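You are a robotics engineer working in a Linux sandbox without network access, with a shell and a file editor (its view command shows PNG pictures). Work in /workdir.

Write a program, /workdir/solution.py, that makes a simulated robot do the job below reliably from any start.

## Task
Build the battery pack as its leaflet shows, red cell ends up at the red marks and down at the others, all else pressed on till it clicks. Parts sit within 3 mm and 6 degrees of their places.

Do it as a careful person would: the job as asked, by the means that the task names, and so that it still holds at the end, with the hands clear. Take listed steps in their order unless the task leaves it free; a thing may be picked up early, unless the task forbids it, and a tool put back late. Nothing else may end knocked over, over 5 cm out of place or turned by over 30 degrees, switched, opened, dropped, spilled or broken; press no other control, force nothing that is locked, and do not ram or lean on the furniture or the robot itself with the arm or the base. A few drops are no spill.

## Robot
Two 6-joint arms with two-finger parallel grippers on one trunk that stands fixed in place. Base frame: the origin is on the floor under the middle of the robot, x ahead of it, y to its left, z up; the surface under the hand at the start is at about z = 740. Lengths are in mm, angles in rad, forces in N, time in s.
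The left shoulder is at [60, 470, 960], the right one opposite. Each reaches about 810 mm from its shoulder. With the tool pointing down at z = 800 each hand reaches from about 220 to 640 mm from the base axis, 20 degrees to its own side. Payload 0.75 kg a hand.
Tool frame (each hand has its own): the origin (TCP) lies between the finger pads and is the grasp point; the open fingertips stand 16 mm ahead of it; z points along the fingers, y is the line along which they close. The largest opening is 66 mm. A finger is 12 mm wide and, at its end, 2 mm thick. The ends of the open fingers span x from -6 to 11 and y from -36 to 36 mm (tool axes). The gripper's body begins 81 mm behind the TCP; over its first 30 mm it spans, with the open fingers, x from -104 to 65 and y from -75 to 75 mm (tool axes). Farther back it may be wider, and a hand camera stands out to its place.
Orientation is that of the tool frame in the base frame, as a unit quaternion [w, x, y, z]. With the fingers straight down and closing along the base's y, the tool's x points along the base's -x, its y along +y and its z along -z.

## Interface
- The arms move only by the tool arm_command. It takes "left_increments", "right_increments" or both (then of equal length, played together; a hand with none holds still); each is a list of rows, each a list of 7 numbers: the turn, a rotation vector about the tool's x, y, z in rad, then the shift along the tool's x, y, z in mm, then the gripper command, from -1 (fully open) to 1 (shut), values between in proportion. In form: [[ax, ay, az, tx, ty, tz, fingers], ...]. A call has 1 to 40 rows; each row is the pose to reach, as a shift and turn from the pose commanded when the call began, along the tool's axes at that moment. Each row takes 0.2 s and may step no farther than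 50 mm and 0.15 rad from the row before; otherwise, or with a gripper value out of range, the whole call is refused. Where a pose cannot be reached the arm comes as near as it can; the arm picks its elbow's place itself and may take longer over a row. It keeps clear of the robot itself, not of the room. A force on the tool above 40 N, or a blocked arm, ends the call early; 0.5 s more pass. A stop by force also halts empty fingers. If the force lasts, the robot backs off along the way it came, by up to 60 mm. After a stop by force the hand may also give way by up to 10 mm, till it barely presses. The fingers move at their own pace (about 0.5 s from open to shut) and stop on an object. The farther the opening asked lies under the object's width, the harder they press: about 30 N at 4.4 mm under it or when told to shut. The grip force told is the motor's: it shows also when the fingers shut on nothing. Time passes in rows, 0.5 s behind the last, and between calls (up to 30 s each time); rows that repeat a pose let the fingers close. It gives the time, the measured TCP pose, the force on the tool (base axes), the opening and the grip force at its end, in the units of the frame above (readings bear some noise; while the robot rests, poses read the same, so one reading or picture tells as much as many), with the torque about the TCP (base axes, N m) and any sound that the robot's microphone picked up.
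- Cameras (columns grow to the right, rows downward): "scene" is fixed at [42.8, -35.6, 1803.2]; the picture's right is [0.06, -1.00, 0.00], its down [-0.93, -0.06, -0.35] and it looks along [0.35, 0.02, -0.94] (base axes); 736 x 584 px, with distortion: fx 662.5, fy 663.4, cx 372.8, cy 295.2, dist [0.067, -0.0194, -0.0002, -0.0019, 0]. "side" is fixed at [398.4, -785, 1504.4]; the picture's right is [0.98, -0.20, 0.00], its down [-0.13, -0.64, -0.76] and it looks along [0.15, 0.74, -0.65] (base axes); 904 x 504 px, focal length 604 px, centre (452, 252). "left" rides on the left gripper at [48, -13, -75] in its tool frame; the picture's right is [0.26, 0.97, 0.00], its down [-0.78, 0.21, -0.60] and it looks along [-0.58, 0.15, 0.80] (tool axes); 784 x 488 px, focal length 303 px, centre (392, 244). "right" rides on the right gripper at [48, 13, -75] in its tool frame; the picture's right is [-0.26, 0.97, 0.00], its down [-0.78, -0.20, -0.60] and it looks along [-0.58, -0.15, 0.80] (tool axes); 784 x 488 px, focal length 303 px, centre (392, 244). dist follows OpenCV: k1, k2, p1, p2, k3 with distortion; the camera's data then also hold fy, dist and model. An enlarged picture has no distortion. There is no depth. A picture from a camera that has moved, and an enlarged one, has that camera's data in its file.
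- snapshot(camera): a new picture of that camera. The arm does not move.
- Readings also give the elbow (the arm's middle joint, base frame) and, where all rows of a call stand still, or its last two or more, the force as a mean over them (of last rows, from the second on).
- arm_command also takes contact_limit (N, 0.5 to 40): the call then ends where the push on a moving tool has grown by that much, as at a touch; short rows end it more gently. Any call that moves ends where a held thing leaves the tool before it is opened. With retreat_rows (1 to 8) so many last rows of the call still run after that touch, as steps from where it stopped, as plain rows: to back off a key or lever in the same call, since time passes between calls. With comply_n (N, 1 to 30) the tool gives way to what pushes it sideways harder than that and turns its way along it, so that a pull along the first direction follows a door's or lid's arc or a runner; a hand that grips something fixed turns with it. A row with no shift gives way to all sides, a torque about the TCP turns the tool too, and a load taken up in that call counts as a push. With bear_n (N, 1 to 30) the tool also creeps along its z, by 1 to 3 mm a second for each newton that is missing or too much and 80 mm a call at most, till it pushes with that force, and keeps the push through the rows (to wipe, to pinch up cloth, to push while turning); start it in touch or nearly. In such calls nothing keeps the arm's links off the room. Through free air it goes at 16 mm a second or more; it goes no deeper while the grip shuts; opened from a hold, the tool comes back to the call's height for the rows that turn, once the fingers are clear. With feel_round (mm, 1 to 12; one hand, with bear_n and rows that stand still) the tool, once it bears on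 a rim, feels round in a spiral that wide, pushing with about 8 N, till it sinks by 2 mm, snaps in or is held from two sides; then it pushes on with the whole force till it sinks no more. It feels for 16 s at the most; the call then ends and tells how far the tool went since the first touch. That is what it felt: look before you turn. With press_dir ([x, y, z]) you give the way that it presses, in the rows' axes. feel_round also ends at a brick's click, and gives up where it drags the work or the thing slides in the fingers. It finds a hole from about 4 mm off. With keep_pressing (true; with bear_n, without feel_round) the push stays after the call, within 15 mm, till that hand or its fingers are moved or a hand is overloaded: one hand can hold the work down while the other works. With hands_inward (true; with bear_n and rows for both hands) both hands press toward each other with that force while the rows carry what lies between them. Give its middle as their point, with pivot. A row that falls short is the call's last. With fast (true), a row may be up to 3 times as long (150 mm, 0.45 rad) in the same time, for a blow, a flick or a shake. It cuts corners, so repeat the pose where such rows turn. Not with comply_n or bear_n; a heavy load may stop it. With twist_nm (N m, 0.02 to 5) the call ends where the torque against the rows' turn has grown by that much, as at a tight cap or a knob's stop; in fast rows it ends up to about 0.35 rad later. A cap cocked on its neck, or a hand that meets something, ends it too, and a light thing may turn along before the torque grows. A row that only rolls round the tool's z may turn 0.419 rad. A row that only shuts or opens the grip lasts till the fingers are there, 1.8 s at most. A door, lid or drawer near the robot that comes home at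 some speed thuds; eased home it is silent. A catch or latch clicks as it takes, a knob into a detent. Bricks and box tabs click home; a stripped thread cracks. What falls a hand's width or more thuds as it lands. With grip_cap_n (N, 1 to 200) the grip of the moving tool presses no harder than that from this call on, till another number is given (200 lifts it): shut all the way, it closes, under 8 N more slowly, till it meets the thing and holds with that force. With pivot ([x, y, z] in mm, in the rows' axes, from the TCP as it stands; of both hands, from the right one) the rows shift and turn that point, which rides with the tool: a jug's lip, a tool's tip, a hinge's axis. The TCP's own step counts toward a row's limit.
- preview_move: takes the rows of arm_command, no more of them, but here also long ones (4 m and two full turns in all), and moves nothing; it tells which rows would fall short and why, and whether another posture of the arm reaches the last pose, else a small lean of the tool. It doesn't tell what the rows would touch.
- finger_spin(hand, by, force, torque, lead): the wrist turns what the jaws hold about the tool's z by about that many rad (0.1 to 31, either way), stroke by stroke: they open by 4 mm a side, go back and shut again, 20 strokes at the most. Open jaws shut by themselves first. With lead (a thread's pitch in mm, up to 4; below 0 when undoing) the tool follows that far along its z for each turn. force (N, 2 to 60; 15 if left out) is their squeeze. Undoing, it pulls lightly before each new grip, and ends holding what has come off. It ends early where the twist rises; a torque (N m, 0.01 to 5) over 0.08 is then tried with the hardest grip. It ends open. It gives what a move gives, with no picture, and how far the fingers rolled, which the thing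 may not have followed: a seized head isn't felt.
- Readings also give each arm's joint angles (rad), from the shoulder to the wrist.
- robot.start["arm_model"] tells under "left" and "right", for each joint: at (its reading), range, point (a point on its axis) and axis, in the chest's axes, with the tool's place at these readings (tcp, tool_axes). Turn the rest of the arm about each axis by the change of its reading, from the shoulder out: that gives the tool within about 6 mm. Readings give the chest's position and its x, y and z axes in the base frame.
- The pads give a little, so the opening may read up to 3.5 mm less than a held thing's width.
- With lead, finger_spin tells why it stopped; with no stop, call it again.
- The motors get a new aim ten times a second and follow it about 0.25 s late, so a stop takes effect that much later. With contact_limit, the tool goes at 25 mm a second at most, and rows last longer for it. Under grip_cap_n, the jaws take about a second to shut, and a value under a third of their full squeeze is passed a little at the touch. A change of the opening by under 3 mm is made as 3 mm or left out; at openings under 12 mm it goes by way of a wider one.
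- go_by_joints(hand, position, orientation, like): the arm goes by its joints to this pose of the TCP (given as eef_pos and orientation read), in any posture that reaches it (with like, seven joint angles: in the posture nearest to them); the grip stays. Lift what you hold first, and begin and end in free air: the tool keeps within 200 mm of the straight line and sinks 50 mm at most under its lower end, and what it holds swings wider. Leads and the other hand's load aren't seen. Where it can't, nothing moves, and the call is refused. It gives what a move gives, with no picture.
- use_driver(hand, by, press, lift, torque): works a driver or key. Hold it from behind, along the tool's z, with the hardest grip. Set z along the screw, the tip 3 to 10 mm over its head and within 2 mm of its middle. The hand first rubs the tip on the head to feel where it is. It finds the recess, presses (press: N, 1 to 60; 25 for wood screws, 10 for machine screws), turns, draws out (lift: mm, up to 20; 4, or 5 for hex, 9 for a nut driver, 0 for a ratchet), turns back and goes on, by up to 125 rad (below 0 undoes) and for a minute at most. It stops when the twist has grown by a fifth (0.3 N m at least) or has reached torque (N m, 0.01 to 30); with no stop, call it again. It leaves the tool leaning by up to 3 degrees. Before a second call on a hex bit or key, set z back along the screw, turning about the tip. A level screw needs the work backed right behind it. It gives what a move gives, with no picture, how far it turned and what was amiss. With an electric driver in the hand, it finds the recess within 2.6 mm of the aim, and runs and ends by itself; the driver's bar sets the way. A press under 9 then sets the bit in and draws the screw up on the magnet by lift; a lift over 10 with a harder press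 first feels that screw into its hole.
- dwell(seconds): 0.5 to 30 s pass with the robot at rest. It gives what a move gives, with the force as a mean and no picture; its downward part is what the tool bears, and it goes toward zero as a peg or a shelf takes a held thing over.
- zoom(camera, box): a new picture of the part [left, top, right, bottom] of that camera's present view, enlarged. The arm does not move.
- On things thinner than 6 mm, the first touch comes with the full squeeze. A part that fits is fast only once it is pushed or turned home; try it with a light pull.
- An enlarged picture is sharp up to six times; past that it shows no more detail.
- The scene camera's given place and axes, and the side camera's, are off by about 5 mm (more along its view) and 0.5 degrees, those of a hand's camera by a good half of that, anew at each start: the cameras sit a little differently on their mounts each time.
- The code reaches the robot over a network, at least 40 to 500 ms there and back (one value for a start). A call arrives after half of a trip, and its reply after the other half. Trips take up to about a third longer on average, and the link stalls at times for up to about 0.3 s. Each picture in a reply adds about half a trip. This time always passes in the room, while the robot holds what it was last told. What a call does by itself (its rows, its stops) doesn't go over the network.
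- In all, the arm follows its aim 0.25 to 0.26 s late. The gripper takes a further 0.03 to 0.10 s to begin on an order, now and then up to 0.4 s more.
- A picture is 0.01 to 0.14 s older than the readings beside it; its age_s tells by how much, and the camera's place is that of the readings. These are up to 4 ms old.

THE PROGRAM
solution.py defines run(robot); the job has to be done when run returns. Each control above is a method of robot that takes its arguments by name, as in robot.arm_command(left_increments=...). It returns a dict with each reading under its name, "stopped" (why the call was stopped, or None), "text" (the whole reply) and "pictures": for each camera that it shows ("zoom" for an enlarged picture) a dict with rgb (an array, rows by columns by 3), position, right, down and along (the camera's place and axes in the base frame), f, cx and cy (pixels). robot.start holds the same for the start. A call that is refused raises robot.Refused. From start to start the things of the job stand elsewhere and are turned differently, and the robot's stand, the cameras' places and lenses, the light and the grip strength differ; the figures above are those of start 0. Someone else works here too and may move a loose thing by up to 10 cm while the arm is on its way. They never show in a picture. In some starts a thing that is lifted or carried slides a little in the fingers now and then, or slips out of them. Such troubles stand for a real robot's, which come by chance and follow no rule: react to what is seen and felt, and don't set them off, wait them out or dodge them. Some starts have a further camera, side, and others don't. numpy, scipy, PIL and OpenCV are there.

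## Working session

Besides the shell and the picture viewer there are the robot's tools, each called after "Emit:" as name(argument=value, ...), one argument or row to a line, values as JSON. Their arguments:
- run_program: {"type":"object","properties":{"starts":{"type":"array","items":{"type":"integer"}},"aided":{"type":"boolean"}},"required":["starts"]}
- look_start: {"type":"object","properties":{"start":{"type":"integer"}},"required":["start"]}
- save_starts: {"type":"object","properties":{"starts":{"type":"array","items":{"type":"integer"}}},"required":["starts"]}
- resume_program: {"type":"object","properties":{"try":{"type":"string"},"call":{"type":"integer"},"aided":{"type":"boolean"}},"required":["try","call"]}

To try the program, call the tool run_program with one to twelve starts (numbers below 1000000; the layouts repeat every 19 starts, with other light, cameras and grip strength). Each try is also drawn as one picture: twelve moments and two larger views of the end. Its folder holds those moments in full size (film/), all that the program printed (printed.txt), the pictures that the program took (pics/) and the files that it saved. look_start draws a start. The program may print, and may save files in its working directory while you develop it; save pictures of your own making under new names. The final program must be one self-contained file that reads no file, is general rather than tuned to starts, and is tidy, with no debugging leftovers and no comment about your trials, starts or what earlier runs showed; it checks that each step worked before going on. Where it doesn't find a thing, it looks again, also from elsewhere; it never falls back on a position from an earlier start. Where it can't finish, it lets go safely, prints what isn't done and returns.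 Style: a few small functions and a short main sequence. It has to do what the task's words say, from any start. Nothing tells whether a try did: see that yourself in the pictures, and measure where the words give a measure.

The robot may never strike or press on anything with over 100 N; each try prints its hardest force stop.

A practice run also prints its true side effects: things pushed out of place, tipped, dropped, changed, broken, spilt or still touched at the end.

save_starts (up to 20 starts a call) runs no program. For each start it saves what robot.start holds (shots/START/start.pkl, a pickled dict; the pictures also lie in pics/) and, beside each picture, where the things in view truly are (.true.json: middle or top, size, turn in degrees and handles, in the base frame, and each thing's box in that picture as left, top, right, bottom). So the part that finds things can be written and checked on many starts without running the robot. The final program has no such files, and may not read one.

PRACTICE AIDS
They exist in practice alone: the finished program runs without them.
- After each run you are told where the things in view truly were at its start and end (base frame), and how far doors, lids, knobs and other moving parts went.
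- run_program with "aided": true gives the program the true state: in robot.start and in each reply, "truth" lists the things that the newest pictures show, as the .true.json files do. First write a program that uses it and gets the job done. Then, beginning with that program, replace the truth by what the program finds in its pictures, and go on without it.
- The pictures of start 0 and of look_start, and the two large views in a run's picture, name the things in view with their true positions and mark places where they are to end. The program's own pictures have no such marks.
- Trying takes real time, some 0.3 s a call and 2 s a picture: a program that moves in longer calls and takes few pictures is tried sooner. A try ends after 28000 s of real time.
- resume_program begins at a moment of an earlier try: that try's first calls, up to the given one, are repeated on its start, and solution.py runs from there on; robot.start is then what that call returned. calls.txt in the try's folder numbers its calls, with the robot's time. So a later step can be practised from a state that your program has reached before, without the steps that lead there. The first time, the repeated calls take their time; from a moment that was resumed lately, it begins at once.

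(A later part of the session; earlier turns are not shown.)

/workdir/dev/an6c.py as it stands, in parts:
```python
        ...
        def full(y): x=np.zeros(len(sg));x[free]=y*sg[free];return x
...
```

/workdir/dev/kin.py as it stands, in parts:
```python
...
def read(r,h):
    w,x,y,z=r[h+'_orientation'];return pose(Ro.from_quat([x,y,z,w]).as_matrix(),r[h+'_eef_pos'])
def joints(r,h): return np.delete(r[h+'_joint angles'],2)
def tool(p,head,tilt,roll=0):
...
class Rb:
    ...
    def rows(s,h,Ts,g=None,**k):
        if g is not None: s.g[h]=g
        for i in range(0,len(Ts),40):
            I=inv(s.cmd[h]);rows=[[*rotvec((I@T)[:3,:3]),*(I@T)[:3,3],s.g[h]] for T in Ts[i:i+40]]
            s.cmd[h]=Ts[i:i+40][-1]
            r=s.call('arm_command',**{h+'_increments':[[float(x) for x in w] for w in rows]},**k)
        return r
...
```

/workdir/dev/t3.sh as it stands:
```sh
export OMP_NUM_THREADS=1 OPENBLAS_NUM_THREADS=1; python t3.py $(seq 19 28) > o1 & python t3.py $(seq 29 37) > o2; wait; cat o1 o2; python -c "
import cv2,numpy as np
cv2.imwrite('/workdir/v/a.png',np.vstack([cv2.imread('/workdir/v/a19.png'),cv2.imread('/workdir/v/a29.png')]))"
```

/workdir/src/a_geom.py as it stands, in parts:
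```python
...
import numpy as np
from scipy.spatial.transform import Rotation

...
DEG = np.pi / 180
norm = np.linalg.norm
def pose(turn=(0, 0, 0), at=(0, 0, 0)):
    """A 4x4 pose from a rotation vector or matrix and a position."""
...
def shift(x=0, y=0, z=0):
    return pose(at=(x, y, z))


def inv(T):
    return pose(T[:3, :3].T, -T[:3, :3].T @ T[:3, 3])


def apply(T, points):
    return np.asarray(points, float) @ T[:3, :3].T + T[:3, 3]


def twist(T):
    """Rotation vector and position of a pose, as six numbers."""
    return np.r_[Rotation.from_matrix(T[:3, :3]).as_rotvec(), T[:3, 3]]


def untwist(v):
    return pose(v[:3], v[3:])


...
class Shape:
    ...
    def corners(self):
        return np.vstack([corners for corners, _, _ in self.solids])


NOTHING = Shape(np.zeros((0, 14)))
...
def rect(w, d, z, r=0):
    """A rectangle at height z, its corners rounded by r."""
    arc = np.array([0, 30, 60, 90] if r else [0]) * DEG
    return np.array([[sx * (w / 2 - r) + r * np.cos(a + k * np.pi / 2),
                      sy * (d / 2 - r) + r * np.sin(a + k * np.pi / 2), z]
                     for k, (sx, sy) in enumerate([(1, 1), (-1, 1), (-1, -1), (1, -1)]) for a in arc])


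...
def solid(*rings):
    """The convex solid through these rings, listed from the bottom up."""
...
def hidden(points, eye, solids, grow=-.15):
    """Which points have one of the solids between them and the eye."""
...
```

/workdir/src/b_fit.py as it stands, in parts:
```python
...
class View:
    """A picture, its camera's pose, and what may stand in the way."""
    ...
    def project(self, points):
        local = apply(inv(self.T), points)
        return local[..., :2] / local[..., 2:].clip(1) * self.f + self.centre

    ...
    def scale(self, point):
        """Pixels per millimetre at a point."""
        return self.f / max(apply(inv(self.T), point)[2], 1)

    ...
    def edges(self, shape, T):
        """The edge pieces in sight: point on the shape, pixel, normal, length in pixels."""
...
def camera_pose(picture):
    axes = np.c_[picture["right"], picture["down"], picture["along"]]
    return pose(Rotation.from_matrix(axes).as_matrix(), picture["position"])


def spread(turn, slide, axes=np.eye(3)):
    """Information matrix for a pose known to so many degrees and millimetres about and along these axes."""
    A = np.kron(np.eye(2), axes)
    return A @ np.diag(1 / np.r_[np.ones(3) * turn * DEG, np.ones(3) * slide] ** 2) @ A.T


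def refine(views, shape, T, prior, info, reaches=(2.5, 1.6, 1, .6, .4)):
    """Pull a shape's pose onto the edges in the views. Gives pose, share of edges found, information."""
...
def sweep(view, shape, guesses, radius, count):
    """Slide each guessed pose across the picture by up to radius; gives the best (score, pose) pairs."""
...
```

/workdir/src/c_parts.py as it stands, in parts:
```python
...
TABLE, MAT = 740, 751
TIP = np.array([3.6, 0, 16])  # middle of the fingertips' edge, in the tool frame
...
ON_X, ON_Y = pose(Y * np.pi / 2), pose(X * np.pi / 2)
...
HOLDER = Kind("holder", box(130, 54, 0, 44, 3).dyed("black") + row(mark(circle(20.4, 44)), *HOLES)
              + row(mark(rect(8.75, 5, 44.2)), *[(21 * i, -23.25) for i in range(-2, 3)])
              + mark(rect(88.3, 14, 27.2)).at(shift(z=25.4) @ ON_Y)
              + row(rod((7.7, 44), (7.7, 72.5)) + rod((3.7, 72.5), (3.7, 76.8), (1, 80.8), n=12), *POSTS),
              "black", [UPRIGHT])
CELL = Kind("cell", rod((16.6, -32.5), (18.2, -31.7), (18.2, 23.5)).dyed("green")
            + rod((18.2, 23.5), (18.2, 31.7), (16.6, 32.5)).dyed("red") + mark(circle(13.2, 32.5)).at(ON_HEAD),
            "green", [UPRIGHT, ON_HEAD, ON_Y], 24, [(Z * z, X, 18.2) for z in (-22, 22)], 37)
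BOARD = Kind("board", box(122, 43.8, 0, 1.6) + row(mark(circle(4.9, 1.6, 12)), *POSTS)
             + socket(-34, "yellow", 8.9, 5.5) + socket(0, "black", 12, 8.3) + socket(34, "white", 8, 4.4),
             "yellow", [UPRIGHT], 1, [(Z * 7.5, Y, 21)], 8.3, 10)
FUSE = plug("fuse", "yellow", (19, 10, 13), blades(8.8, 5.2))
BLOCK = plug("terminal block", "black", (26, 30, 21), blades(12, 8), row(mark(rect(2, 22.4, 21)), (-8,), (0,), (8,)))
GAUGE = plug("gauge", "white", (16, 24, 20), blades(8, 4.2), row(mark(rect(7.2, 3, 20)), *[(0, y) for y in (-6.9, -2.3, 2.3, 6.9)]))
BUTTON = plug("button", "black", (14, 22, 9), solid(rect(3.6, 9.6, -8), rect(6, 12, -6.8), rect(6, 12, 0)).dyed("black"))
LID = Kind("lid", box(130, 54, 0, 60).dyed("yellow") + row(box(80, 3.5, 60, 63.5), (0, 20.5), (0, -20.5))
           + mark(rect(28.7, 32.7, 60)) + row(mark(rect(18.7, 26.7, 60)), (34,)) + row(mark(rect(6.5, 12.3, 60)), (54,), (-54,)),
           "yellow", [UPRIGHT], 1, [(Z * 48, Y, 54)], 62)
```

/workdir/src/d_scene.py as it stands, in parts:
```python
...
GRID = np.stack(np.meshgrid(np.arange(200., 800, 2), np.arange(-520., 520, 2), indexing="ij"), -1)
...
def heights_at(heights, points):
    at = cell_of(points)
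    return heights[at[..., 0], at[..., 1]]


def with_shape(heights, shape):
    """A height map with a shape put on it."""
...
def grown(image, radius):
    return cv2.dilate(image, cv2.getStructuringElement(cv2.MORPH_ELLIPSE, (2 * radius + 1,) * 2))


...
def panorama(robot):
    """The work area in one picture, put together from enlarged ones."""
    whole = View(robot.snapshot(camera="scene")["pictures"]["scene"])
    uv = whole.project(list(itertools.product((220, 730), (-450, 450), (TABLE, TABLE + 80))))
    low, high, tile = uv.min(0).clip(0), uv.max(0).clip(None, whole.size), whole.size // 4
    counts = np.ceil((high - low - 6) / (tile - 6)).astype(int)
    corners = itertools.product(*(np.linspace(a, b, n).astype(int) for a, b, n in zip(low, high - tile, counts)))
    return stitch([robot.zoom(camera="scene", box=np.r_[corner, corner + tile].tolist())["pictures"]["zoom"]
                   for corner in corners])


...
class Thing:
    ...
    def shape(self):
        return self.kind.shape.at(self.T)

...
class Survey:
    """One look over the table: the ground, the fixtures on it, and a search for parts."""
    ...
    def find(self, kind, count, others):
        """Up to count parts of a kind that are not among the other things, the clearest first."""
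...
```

```bash
cd /workdir
sed -i 's/^from scipy.spatial.transform import Rotation/from scipy.optimize import least_squares\nfrom scipy.spatial.transform import Rotation/' src/a_geom.py
cat > src/e_arm.py <<'E'
# ---------------------------------------------------------------- the arms

UPPER, FORE, WRIST = np.array([60., 0, 300]), 300, 199.7
LOW = np.array([-3.05, -1.81, .04, -3.05, -1.83, -3.05])
HIGH = np.array([3.05, 1.22, 3.1, 3.05, 2.19, 3.05])
FLANGE = ON_X[:3, :3]


def about(axis, angles):
    return Rotation.from_rotvec(np.multiply.outer(angles, axis).reshape(-1, 3)).as_matrix().reshape(np.shape(angles) + (3, 3))


def hand_pose(at, heading, lean, roll=0):
    """A tool that leans from straight down toward a heading; with no roll the camera is on its lower side."""
    return pose(about(Z, heading) @ about(Y, np.pi - lean) @ about(Z, roll), at)


def fingers(width):
    def ring(z, x0, x1, y0, y1):
        return rect(x1 - x0, y1 - y0, z) + [(x0 + x1) / 2, (y0 + y1 + width) / 2, 0]
    middle = ring(-25, -15.5, 19, 3.8, 17)
    finger = solid(middle, ring(16, -1.4, 8.65, 0, 1.5)) + solid(ring(-81, -20, 21, 4, 30), ring(-45, -18, 21, 6, 28), middle)
    return finger + finger.at(pose(Z * np.pi) @ np.diag([-1, 1, 1, 1]))


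def lattice(*spans):
    return np.array(list(itertools.product(*(np.linspace(a, b, 2 + int((b - a) / 20)) for a, b in spans))))


BODY = np.vstack([lattice((-25, 25), (-75, 75), (-111, -81)), lattice((-104, -30), (-22, 22), (-123, -85)),
                  lattice((30, 65), (-32, 32), (-100, -72)), lattice((-38, 38), (-35, 35), (-220, -111))])


class Arm:
    """One arm. Poses are true ones: the readings are corrected by what calibration found."""

    def __init__(self, robot, hand):
        self.robot, self.hand, self.side = robot, hand, 1 if hand == "left" else -1
        self.shoulder = np.array([60, 470 * self.side, 960])
        self.errors = np.zeros(12)  # of the joints' zeros, then of the camera's mount
        self.reply, self.opening, self.load = robot.start, 66, NOTHING
        self.aim = self.reading()
        self.mount = inv(self.aim) @ camera_pose(robot.start["pictures"][hand])
        self.lens = robot.start["pictures"][hand]
        self.home = hand_pose((290, 540 * self.side, 1000), 0, 0)

    def forward(self, q):
        q, s = np.moveaxis(q, -1, 0), -self.side
        upper = about(Z, s * q[0]) @ about(Y, q[1])
        fore = upper @ about(Y, q[2] - np.pi / 2)
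        T = np.zeros(q.shape[1:] + (4, 4)) + np.eye(4)
        T[..., :3, :3] = fore @ about(X, s * q[3]) @ about(Y, q[4]) @ about(X, s * q[5]) @ FLANGE
        T[..., :3, 3] = self.shoulder + upper @ UPPER + FORE * fore[..., 0] + WRIST * T[..., :3, 2]
        return T

    def inverse(self, T):
        """Joint angles for tool poses, and by how many millimetres the arm could reach farther."""
        wrist, s, upper = T[..., :3, 3] - WRIST * T[..., :3, 2] - self.shoulder, -self.side, norm(UPPER)
        far = norm(wrist, axis=-1)
        waist, rise = np.arctan2(wrist[..., 1], wrist[..., 0]), np.arcsin(wrist[..., 2] / far)
        up, down = (np.arccos(((a * a + far * far - b * b) / (2 * a * far)).clip(-1, 1)) for a, b in ((upper, FORE), (FORE, upper)))
        lift = np.arctan2(UPPER[2], UPPER[0]) - rise - up
        M = about(Y, rise - down) @ about(Z, -waist) @ T[..., :3, :3] @ FLANGE.T
        q = [s * waist, lift, down - rise - lift + np.pi / 2, s * np.arctan2(M[..., 1, 0], -M[..., 2, 0]),
             np.arccos(M[..., 0, 0].clip(-1, 1)), s * np.arctan2(M[..., 0, 1], M[..., 0, 2])]
        return np.stack(q, -1), upper + FORE - far

    def ease(self, T):
        """How far tool poses are from the arm's limits: 0 is just usable, 1 is comfortable."""
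        q, spare = self.inverse(T)
        q = q - self.errors[:6]
        limits = np.minimum(q - LOW, HIGH - q).min(-1)
        return np.min([(spare - 6) / 35, (limits - .08) / .25, (q[..., 4] - .2) / .4], 0).clip(None, 1)

    def reading(self):
        w, x, y, z = self.reply[self.hand + "_orientation"]
        return pose(Rotation.from_quat([x, y, z, w]).as_matrix(), self.reply[self.hand + "_eef_pos"])

    def joints(self):
        return np.delete(self.reply[self.hand + "_joint angles"], 2)

    def width(self):
        return self.reply[self.hand + "_width"]

    def corrected(self, reading, q):
        return reading @ inv(self.forward(q)) @ self.forward(q + self.errors[:6])

    def tool(self):
        return self.corrected(self.reading(), self.joints())

    def camera(self, picture, q):
        return self.corrected(camera_pose(picture) @ inv(self.mount), q) @ self.mount @ untwist(self.errors[6:])

    def look(self, point, radius):
        """An enlarged view of what is within some millimetres of a point."""
        whole = View(self.lens, self.tool() @ self.mount @ untwist(self.errors[6:]))
        half = (whole.size / whole.size[1] * max(radius * whole.scale(point) * 1.15, 41)).clip(None, whole.size / 2)
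        middle = whole.project(point).clip(half, whole.size - half)
        frame = np.r_[middle - half, middle + half].astype(int).tolist()
        picture = self.robot.zoom(camera=self.hand, box=frame)["pictures"]["zoom"]
        view = View(picture, self.camera(picture, self.joints()), self.fingers())
        view.picture = picture
        return view

    def fingers(self):
        return fingers(self.width()).at(self.tool())

    def facing(self, point, heading, lean, roll, distance):
        """The tool pose at which the camera looks straight at a point."""
        camera = hand_pose((0, 0, 0), heading, lean, roll) @ self.mount
        return hand_pose(point - distance * camera[:3, 2] - camera[:3, 3], heading, lean, roll)

    def swing(self, q, tries=3):
        """Go by the joints, in halves where the robot refuses the whole way."""
        T = self.forward(q)
        try:
            self.reply = self.robot.go_by_joints(
                hand=self.hand, position=T[:3, 3].tolist(), like=np.insert(q, 2, 0).tolist(),
                orientation=np.roll(Rotation.from_matrix(T[:3, :3]).as_quat(), 1).tolist())
        except self.robot.Refused:
            if not tries:
                raise Setback("the way is refused")
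            self.swing((self.joints() + q) / 2, tries - 1)
            self.swing(q, tries - 1)
        self.aim = self.reading() if self.reply["stopped"] else T

    def travel(self, T, heights):
        """Go to a pose in free air, by way of a higher one where the height map asks for it."""
        start, end = self.joints() + self.errors[:6], self.inverse(T)[0]
        if norm(twist(inv(self.aim) @ self.forward(end - self.errors[:6]))) < 1e-3:
            return
        points, heights = np.vstack([BODY, (fingers(self.opening) + self.load).corners()]), grown(heights, 8)
        for lift in (0, .1, .2, .3, .45):
            via = (start + end) / 2 - np.eye(6)[1] * lift
            room = clearance(self.forward(np.vstack([np.linspace(start, via, 12), np.linspace(via, end, 12)])), points, heights)
            if room.min() > min(25, room[0] - 3, room[-1] - 3):
                break
        for q in [via, end] if lift else [end]:
            self.swing(q - self.errors[:6])

    def glide(self, aim, step=30, hold=0, **options):
        """Command a straight move of at most step millimetres a row, with the fingers at the set opening."""
        move = twist(inv(self.aim) @ aim)
        count = min(int(max(norm(move[:3]) / .12, norm(move[3:]) / step)) + 1, 40 - hold)
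        rows = [[*(move * min(k / count, 1)).tolist(), 1 - self.opening / 33] for k in range(1, count + hold + 1)]
        self.reply = self.robot.arm_command(**{self.hand + "_increments": rows}, **options)
        self.aim = self.reading() if self.reply["stopped"] or "bear_n" in options else aim
        return self.reply

    def move(self, T, step=30, **options):
        """Go straight to a pose, without making up for friction."""
        return self.glide(self.forward(self.inverse(T)[0] - self.errors[:6]), step, **options)

    def set_fingers(self, opening):
        self.opening = min(opening, 66)
        self.glide(self.aim, hold=2)

    def miss(self, T, point):
        """The turn, and the shift of a point that rides with the tool, that are still missing to a pose."""
        now = self.tool()
        return np.r_[twist(T @ inv(now))[:3], apply(T, point) - apply(now, point)]

    def nudge(self, miss, point):
        """Change the aim by a turn about a point that rides with the tool, and a shift."""
        at = apply(self.aim, point)
        return self.glide(pose(miss[:3], at + miss[3:]) @ pose(at=-at) @ self.aim, 12)

    def settle(self, T, point=TIP, tolerance=.7):
        """Bring a point that rides with the tool over its place at a pose, at about its height."""
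        for _ in range(12):
            miss = self.miss(T, point)
            if norm(miss[3:5]) < tolerance and norm(miss[:3]) < tolerance * DEG and -3 < miss[5] < 3:
                return True
            self.nudge(miss * [.7, .7, .7, .8, .8, .8 if miss[5] < 3 else 2], point)
        return False

    def lower(self, T, point=TIP, step=4, lean=8):
        """Go down to a pose in steps, keeping over it. Gives the height left where something holds the tool up."""
        stuck = 0
        for _ in range(40):
            miss = self.miss(T, point)
            if miss[5] > -.7 or stuck >= lean or self.reply["stopped"]:
                break
            drop = min(-miss[5] + .3 * stuck, step)
            self.nudge(np.r_[miss[:5] * (.2 if stuck else .6), -drop], point)
            stuck = stuck + drop if self.miss(T, point)[5] - miss[5] < drop / 3 else 0
        return -self.miss(T, point)[5]


class Setback(Exception):
    """A step did not work out."""


def clearance(tools, points, heights):
    """For each tool pose, how high the lowest of its points is over a height map."""
    placed = points @ np.swapaxes(tools[..., :3, :3], -1, -2) + tools[..., None, :3, 3]
    return (placed[..., 2] - heights_at(heights, placed)).min(-1)


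def calibration_poses(arm, point, heights, count=8):
    """Poses that look at a point with the wrist turned in many ways."""
    heading = np.arctan2(*(point - arm.shoulder)[1::-1])
    poses = np.array([arm.facing(point, heading + a * DEG, lean * DEG, roll * DEG, distance) for a, lean, roll, distance
                      in itertools.product((-50, -25, 0, 25, 50), (15, 30, 45, 60), range(0, 360, 45), (190, 230, 280))])
    points = np.vstack([BODY, fingers(66).corners()])
    poses = poses[(arm.ease(poses) > .2) & (clearance(poses, points, grown(heights, 25)) > 45)]
    joints = arm.inverse(poses)[0] * [1, 1, 1, 1, 2, 1]
    chosen = [joints[:, 5].argmin()]
    while len(chosen) < count:
        chosen.append(norm(joints[:, None] - joints[chosen], axis=2).min(1).argmax())
    return poses[sorted(chosen, key=lambda i: joints[i, 5])]


def calibrate(arms, holder, heights):
    """Find each arm's joint and camera errors, and the holder's true pose, from many views of the holder."""
    shots, loose = [], spread(6, 20)
    for arm in arms:
        for T in calibration_poses(arm, holder.middle(), heights):
            arm.travel(T, heights)
            view = arm.look(holder.middle(), 80)
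            guesses = sweep(view, HOLDER.shape, [holder.T @ pose(Z * a * DEG) for a in range(-8, 9, 2)], 45, 5)
            seen, quality, info = max((refine([view], HOLDER.shape, G, G, loose, (4, 3, 2, 1.5, 1, .6, .4))
                                       for _, G in guesses), key=lambda fit: fit[1])
            if quality > .5:
                shots.append([arm, view, arm.joints(), inv(view.T) @ seen, info])
        arm.travel(arm.home, heights)
    if min(sum(shot[0] is arm for shot in shots) for arm in arms) < 4:
        raise Setback("the hand cameras do not show the holder")
    first = pose(Z * twist(holder.T)[2], (*holder.T[:2, 3], MAT))
    sigma = np.r_[np.tile(np.r_[np.array([.6, .6, .6, 2, 2, 2.5, .3, .3, .3]) * DEG, 2.5, 2.5, 5], 2), 2 * DEG, 15, 15]

    def residuals(x):
        arms[0].errors, arms[1].errors, (yaw, dx, dy) = np.split(x * sigma, [12, 24])
        holder.T = first @ pose(Z * yaw, (dx, dy, 0))
        return np.concatenate([weight @ twist(inv(arm.camera(view.picture, q) @ seen) @ holder.T)
                               for (arm, view, q, seen, _), weight in zip(shots, weights)] + [x])

    x, floor = np.zeros(len(sigma)), np.linalg.inv(spread(.12, .12))
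    for _ in range(3):
        weights = [np.linalg.cholesky(np.linalg.inv(np.linalg.inv(shot[4] + loose) + floor)).T for shot in shots]
        x = least_squares(residuals, x, loss="soft_l1", f_scale=2, max_nfev=12).x
        residuals(x)
        for shot in shots:
            arm, view, q = shot[:3]
            view.T = arm.camera(view.picture, q)
            seen, _, shot[4] = refine([view], HOLDER.shape, holder.T, holder.T, loose, (1.5, 1, .6, .4))
            shot[3] = inv(view.T) @ seen
    return shots
E
cat > src/f_plan.py <<'E'
# ---------------------------------------------------------------- choosing grips

PLAY = 4  # how far each open finger stands off the part
NEVER = -np.inf


def raised(T, height):
    T = np.array(T)
    T[..., 2, 3] += height
    return T


def finger_points(width):
    points = np.vstack([fingers(w).edges[::2, :3] for w in (width, min(width + 2 * PLAY, 66))])
    return np.vstack([points[points[:, 2] > 8], points[points[:, 2] <= 8][::3], fingers(width + 2 * PLAY).corners()])


def overhead(tools, kind, grips, ceiling):
    """The tool poses, raised till hand and part are clear of everything on the table."""
    parts = tools @ np.linalg.inv(grips)
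    lowest = np.minimum((BODY @ tools[..., 2, :3, None])[..., 0].min(-1) + tools[..., 2, 3],
                        (kind.corners @ parts[..., 2, :3, None])[..., 0].min(-1) + parts[..., 2, 3])
    return raised(tools, (ceiling - lowest).clip(20))


class Room:
    """What is in the way of a hand, as height maps with narrow and wide margins."""

    def __init__(self, heights):
        self.heights = heights
        self.ceiling = heights[GRID[..., 0] < 630].max() + 22
        self.narrow, self.fair, self.wide = (grown(heights, r) for r in (1, 4, 8))

    def rate(self, arms, kind, places, wanted=True, slack=0):
        """Rate each arm, place, turn of the part and grip. Also gives how far over its place the part is let go."""
        tools = places[:, None, None] @ kind.turns[:, None] @ kind.grips
        scores, gaps = np.full((len(arms),) + tools.shape[:3], NEVER), np.zeros(tools.shape[:3])
        usable = wanted & (tools[..., 2, 2] < -.2) & (abs(tools[..., 2, 1]) < (.1 if len(kind.turns) > 2 else .6))
        for width in np.unique(kind.widths):
            index = np.argwhere(usable & (kind.widths == width))
            T = tools[tuple(index.T)]
            above = overhead(T, kind, kind.grips[index[:, 2]], self.ceiling)
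            ease = np.array([np.minimum(arm.ease(T), arm.ease(above) + .15)
                             - 9 * (abs(arm.inverse(T)[0] - arm.inverse(above)[0]).max(-1) > 1.2) for arm in arms])
            keep = ease.max(0) > 0
            index, T, ease, points = index[keep], T[keep], ease[:, keep], finger_points(width)
            gap = (1 - np.minimum(clearance(T, points, self.narrow), clearance(T, BODY, self.fair) - 6)).clip(0)
            keep = gap <= slack
            index, T, ease, gap = index[keep], raised(T[keep], gap[keep]), ease[:, keep], gap[keep]
            score = (1.5 * np.sqrt(ease.clip(0)) - gap / 15 - .5 * T[:, 2, 2] - 3 * T[:, 2, 1] ** 2 + kind.depths[index[:, 2]] / 10
                     + clearance(T, points, self.fair).clip(-6, 3) / 8 + clearance(T, BODY, self.wide).clip(-10, 25) / 35)
            scores[(slice(None), *index.T)] = np.where(ease > 0, score, NEVER)
            gaps[tuple(index.T)] = gap
        return scores, gaps


class Plan:
    """An arm, and for both ends of a move the part's pose as the grip takes it and the tool's."""

    def __init__(self, arms, kind, start, end, here, there, gaps):
        total = here.max(1) + there.max(1)
        a, g = np.unravel_index(total.argmax(), total.shape)
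        i, j = here[a, :, g].argmax(), there[a, :, g].argmax()
        self.score, self.arm, self.grip, self.width = total[a, g], arms[a], kind.grips[g], kind.widths[g]
        self.start, self.end, self.gap = start @ kind.turns[i], end @ kind.turns[j], gaps[j, g]
E
cat > dev/x6.py <<'E'
import pickle, time
LOG=[]
class Spy:
    def __init__(s,r): s.r=r;s.start=r.start;s.Refused=r.Refused;s.n=0
    def __getattr__(s,name):
        def f(**k):
            s.n+=1;r=getattr(s.r,name)(**k);LOG.append((s.n,name,k,{a:b for a,b in r.items() if a!='pictures'}));return r
        return f
np.set_printoptions(suppress=True,linewidth=200,precision=2)
def fmt(T): v=twist(T);return '%s %s'%((v[:3]/DEG).round(1),v[3:].round(1))
def run(robot):
    robot=Spy(robot)
    try: main(robot)
    finally: pickle.dump(LOG,open('log.pkl','wb'))
def main(robot):
    arms=[Arm(robot,h) for h in('left','right')]
    for a in arms: a.travel(a.home,np.full(GRID.shape[:2],850,np.float32))
    pic=panorama(robot);S=Survey(pic,np.eye(4));things=[]
    for kind,n in((HOLDER,1),(LID,1),(BOARD,1),(CELL,10),(BLOCK,1),(FUSE,1),(GAUGE,1),(BUTTON,2)): things+=S.find(kind,n,things)
    h=with_shape(S.fixed,sum((t.shape() for t in things),NOTHING));H0=things[0].T.copy()
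    t=time.time();shots=calibrate(arms,things[0],h);print('calib',time.time()-t,arms[1].reply['t'],robot.n,fmt(H0),fmt(things[0].T))
    for a in arms: print(a.errors[:9]/DEG,a.errors[9:])
    e=np.array([twist(inv(v.T@seen@shift(z=44))@things[0].T@shift(z=44)) for _,v,_,seen,_ in shots]);e[:,:3]/=DEG;print(len(e),np.sqrt((e**2).mean(0)),abs(e).max(0))
    pickle.dump(dict(errors=[a.errors for a in arms],mounts=[a.mount for a in arms],lens=[a.lens for a in arms],H0=H0,H=things[0].T,pic=pic,things=[(t.kind.name,t.T) for t in things]),open('state.pkl','wb'))
E
cat src/*.py dev/x6.py > solution.py
cd dev && cat > t5.py <<'E'
from lib import *
import kin
class R: start=pickle.load(open('/workdir/shots/0/start.pkl','rb'))
for h in('left','right'):
    a=Arm(R,h);q=a.joints();print(fmt(inv(a.forward(q))@a.reading()),a.inverse(a.reading()),q,fmt(inv(hand_pose((1,2,3),.3,.4,.5))@kin.tool((1,2,3),*np.degrees([.3,.4,.5]))))
    P=calibration_poses(a,np.array([514,-80.,790]),np.full(GRID.shape[:2],820,np.float32));print(a.inverse(P)[0][:,3:].T,P[:,:3,3].T)
f=fingers(20);print(f.corners().min(0),f.corners().max(0),hidden(np.array([[3,-11.5,5.],[3,11.5,5],[3,0,0]]),np.array([100,0,0.]),f.solids),len(BODY),len(finger_points(20)))
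E
python t5.py
```

```text
[ 0.1 -0.1  0. ] [0.2 0.  0.2] (array([0.68, 0.  , 1.49, 0.  , 1.66, 0.68]), np.float64(122.24858607361966)) [0.68 0.   1.49 0.   1.67 0.68] [ 0.  0. -0.] [0. 0. 0.]
[[ 0.28 -1.09 -0.3  -1.78  0.22  1.35  0.22 -0.12]
 [ 0.53  1.1   0.72  0.43  1.32  0.48  0.94  0.67]
 [-2.74 -1.58 -0.99 -0.3  -0.21  0.73  1.12  2.53]] [[551.58 461.98 470.52 467.37 430.6  438.86 392.95 448.66]
 [ 34.96 -55.73  65.68  55.36  31.   -18.99 -62.76 -91.03]
 [935.93 917.21 903.18 914.2  919.03 952.96 934.83 967.58]]
[ 0.  -0.   0.1] [-0.2 -0.5  0.5] (array([0.96, 0.55, 1.05, 0.  , 1.56, 0.96]), np.float64(53.712110602037114)) [0.96 0.55 1.04 0.   1.56 0.96] [ 0.  0. -0.] [0. 0. 0.]
[[-0.73  0.25  1.01 -2.1  -0.26  2.37 -0.82  0.81]
 [ 0.76  1.39  0.86  0.52  1.27  0.38  0.28  0.78]
 [-2.81 -2.03 -0.23  0.08  1.27  1.37  2.58  2.65]] [[ 464.67  573.86  402.98  444.47  373.87  503.17  376.71  578.65]
 [ -33.29 -214.7  -166.06 -203.47  -27.   -221.28  -50.27 -179.98]
 [ 966.47  908.45  916.59  915.21  905.37  915.21  916.59  936.9 ]]
[-20. -40. -81.] [21. 40. 16.] [ True  True False] 388 316
```

```bash
cd /workdir && ls -la . src dev | head -120
```

```text
.:
total 88
drwxr-xr-x  9 agent agent  4096 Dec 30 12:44 .
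drwxr-xr-x 22 root  root   4096 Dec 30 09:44 ..
drwxr-xr-x  2 agent agent  4096 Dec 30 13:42 dev
drwxr-xr-x  2 agent agent  4096 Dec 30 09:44 pics
drwxr-xr-x 27 agent agent  4096 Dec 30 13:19 runs
drwxr-xr-x 21 agent agent  4096 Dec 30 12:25 shots
-rw-r--r--  1 agent agent 45486 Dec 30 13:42 solution.py
drwxr-xr-x  2 agent agent  4096 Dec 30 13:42 src
drwxr-xr-x  3 agent agent  4096 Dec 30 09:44 start0
drwxr-xr-x  2 agent agent  4096 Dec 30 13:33 v

dev:
total 828
drwxr-xr-x 2 agent agent   4096 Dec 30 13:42 .
drwxr-xr-x 9 agent agent   4096 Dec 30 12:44 ..
-rw-r--r-- 1 agent agent 619949 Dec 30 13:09 an6.pkl
-rw-r--r-- 1 agent agent   1083 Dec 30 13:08 an6.py
-rw-r--r-- 1 agent agent  10558 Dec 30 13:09 an6.txt
-rw-r--r-- 1 agent agent    845 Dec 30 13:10 an6b.py
-rw-r--r-- 1 agent agent   2915 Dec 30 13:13 an6c.py
-rw-r--r-- 1 agent agent   1492 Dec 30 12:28 e1.py
-rw-r--r-- 1 agent agent   4465 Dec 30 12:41 kin.py
-rw-r--r-- 1 agent agent   1430 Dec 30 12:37 lib.py
-rw-r--r-- 1 agent agent    434 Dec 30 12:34 m.py
-rw-r--r-- 1 agent agent    313 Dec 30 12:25 mont.py
-rw-r--r-- 1 agent agent    757 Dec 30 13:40 o1
-rw-r--r-- 1 agent agent    701 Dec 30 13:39 o2
-rw-r--r-- 1 agent agent   4584 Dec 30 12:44 opt.py
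-rw-r--r-- 1 agent agent    496 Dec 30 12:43 opt2.py
-rw-r--r-- 1 agent agent    985 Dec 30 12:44 opt3.py
-rw-r--r-- 1 agent agent   3443 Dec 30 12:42 par.py
-rw-r--r-- 1 agent agent   4003 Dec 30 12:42 st.pkl
-rw-r--r-- 1 agent agent   1446 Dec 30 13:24 sv.py
-rw-r--r-- 1 agent agent    366 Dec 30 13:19 t1.py
-rw-r--r-- 1 agent agent   1518 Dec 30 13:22 t2.py
-rw-r--r-- 1 agent agent   1637 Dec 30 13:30 t3.py
-rw-r--r-- 1 agent agent    278 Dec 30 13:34 t3.sh
-rw-r--r-- 1 agent agent    691 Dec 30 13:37 t4.py
-rw-r--r-- 1 agent agent    606 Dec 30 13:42 t5.py
-rw-r--r-- 1 agent agent   3129 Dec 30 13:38 things19.pkl
-rw-r--r-- 1 agent agent   3129 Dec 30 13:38 things20.pkl
-rw-r--r-- 1 agent agent   3129 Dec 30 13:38 things21.pkl
-rw-r--r-- 1 agent agent   3129 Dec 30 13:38 things22.pkl
-rw-r--r-- 1 agent agent   3129 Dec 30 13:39 things23.pkl
-rw-r--r-- 1 agent agent   3129 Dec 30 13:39 things24.pkl
-rw-r--r-- 1 agent agent   3129 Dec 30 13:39 things25.pkl
-rw-r--r-- 1 agent agent   3129 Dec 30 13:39 things26.pkl
-rw-r--r-- 1 agent agent   3129 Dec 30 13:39 things27.pkl
-rw-r--r-- 1 agent agent   3129 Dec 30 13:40 things28.pkl
-rw-r--r-- 1 agent agent   3129 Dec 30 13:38 things29.pkl
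-rw-r--r-- 1 agent agent   3129 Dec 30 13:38 things30.pkl
-rw-r--r-- 1 agent agent   3129 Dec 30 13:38 things31.pkl
-rw-r--r-- 1 agent agent   3129 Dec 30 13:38 things32.pkl
-rw-r--r-- 1 agent agent   3129 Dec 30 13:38 things33.pkl
-rw-r--r-- 1 agent agent   3129 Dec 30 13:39 things34.pkl
-rw-r--r-- 1 agent agent   3129 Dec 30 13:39 things35.pkl
-rw-r--r-- 1 agent agent   3129 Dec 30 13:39 things36.pkl
-rw-r--r-- 1 agent agent   3129 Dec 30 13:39 things37.pkl
-rw-r--r-- 1 agent agent    677 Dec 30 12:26 tr.py
-rw-r--r-- 1 agent agent   1228 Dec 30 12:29 x1.py
-rw-r--r-- 1 agent agent   1981 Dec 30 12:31 x2.py
-rw-r--r-- 1 agent agent   2667 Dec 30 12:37 x3.py
-rw-r--r-- 1 agent agent   1344 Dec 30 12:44 x4.py
-rw-r--r-- 1 agent agent    912 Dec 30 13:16 x5.py
-rw-r--r-- 1 agent agent   1523 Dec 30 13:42 x6.py

src:
total 64
drwxr-xr-x 2 agent agent  4096 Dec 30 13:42 .
drwxr-xr-x 9 agent agent  4096 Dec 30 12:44 ..
-rw-r--r-- 1 agent agent  5229 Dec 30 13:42 a_geom.py
-rw-r--r-- 1 agent agent  8048 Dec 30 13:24 b_fit.py
-rw-r--r-- 1 agent agent  4232 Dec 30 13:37 c_parts.py
-rw-r--r-- 1 agent agent 10271 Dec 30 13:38 d_scene.py
-rw-r--r-- 1 agent agent 12759 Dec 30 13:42 e_arm.py
-rw-r--r-- 1 agent agent  3424 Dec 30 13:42 f_plan.py
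```

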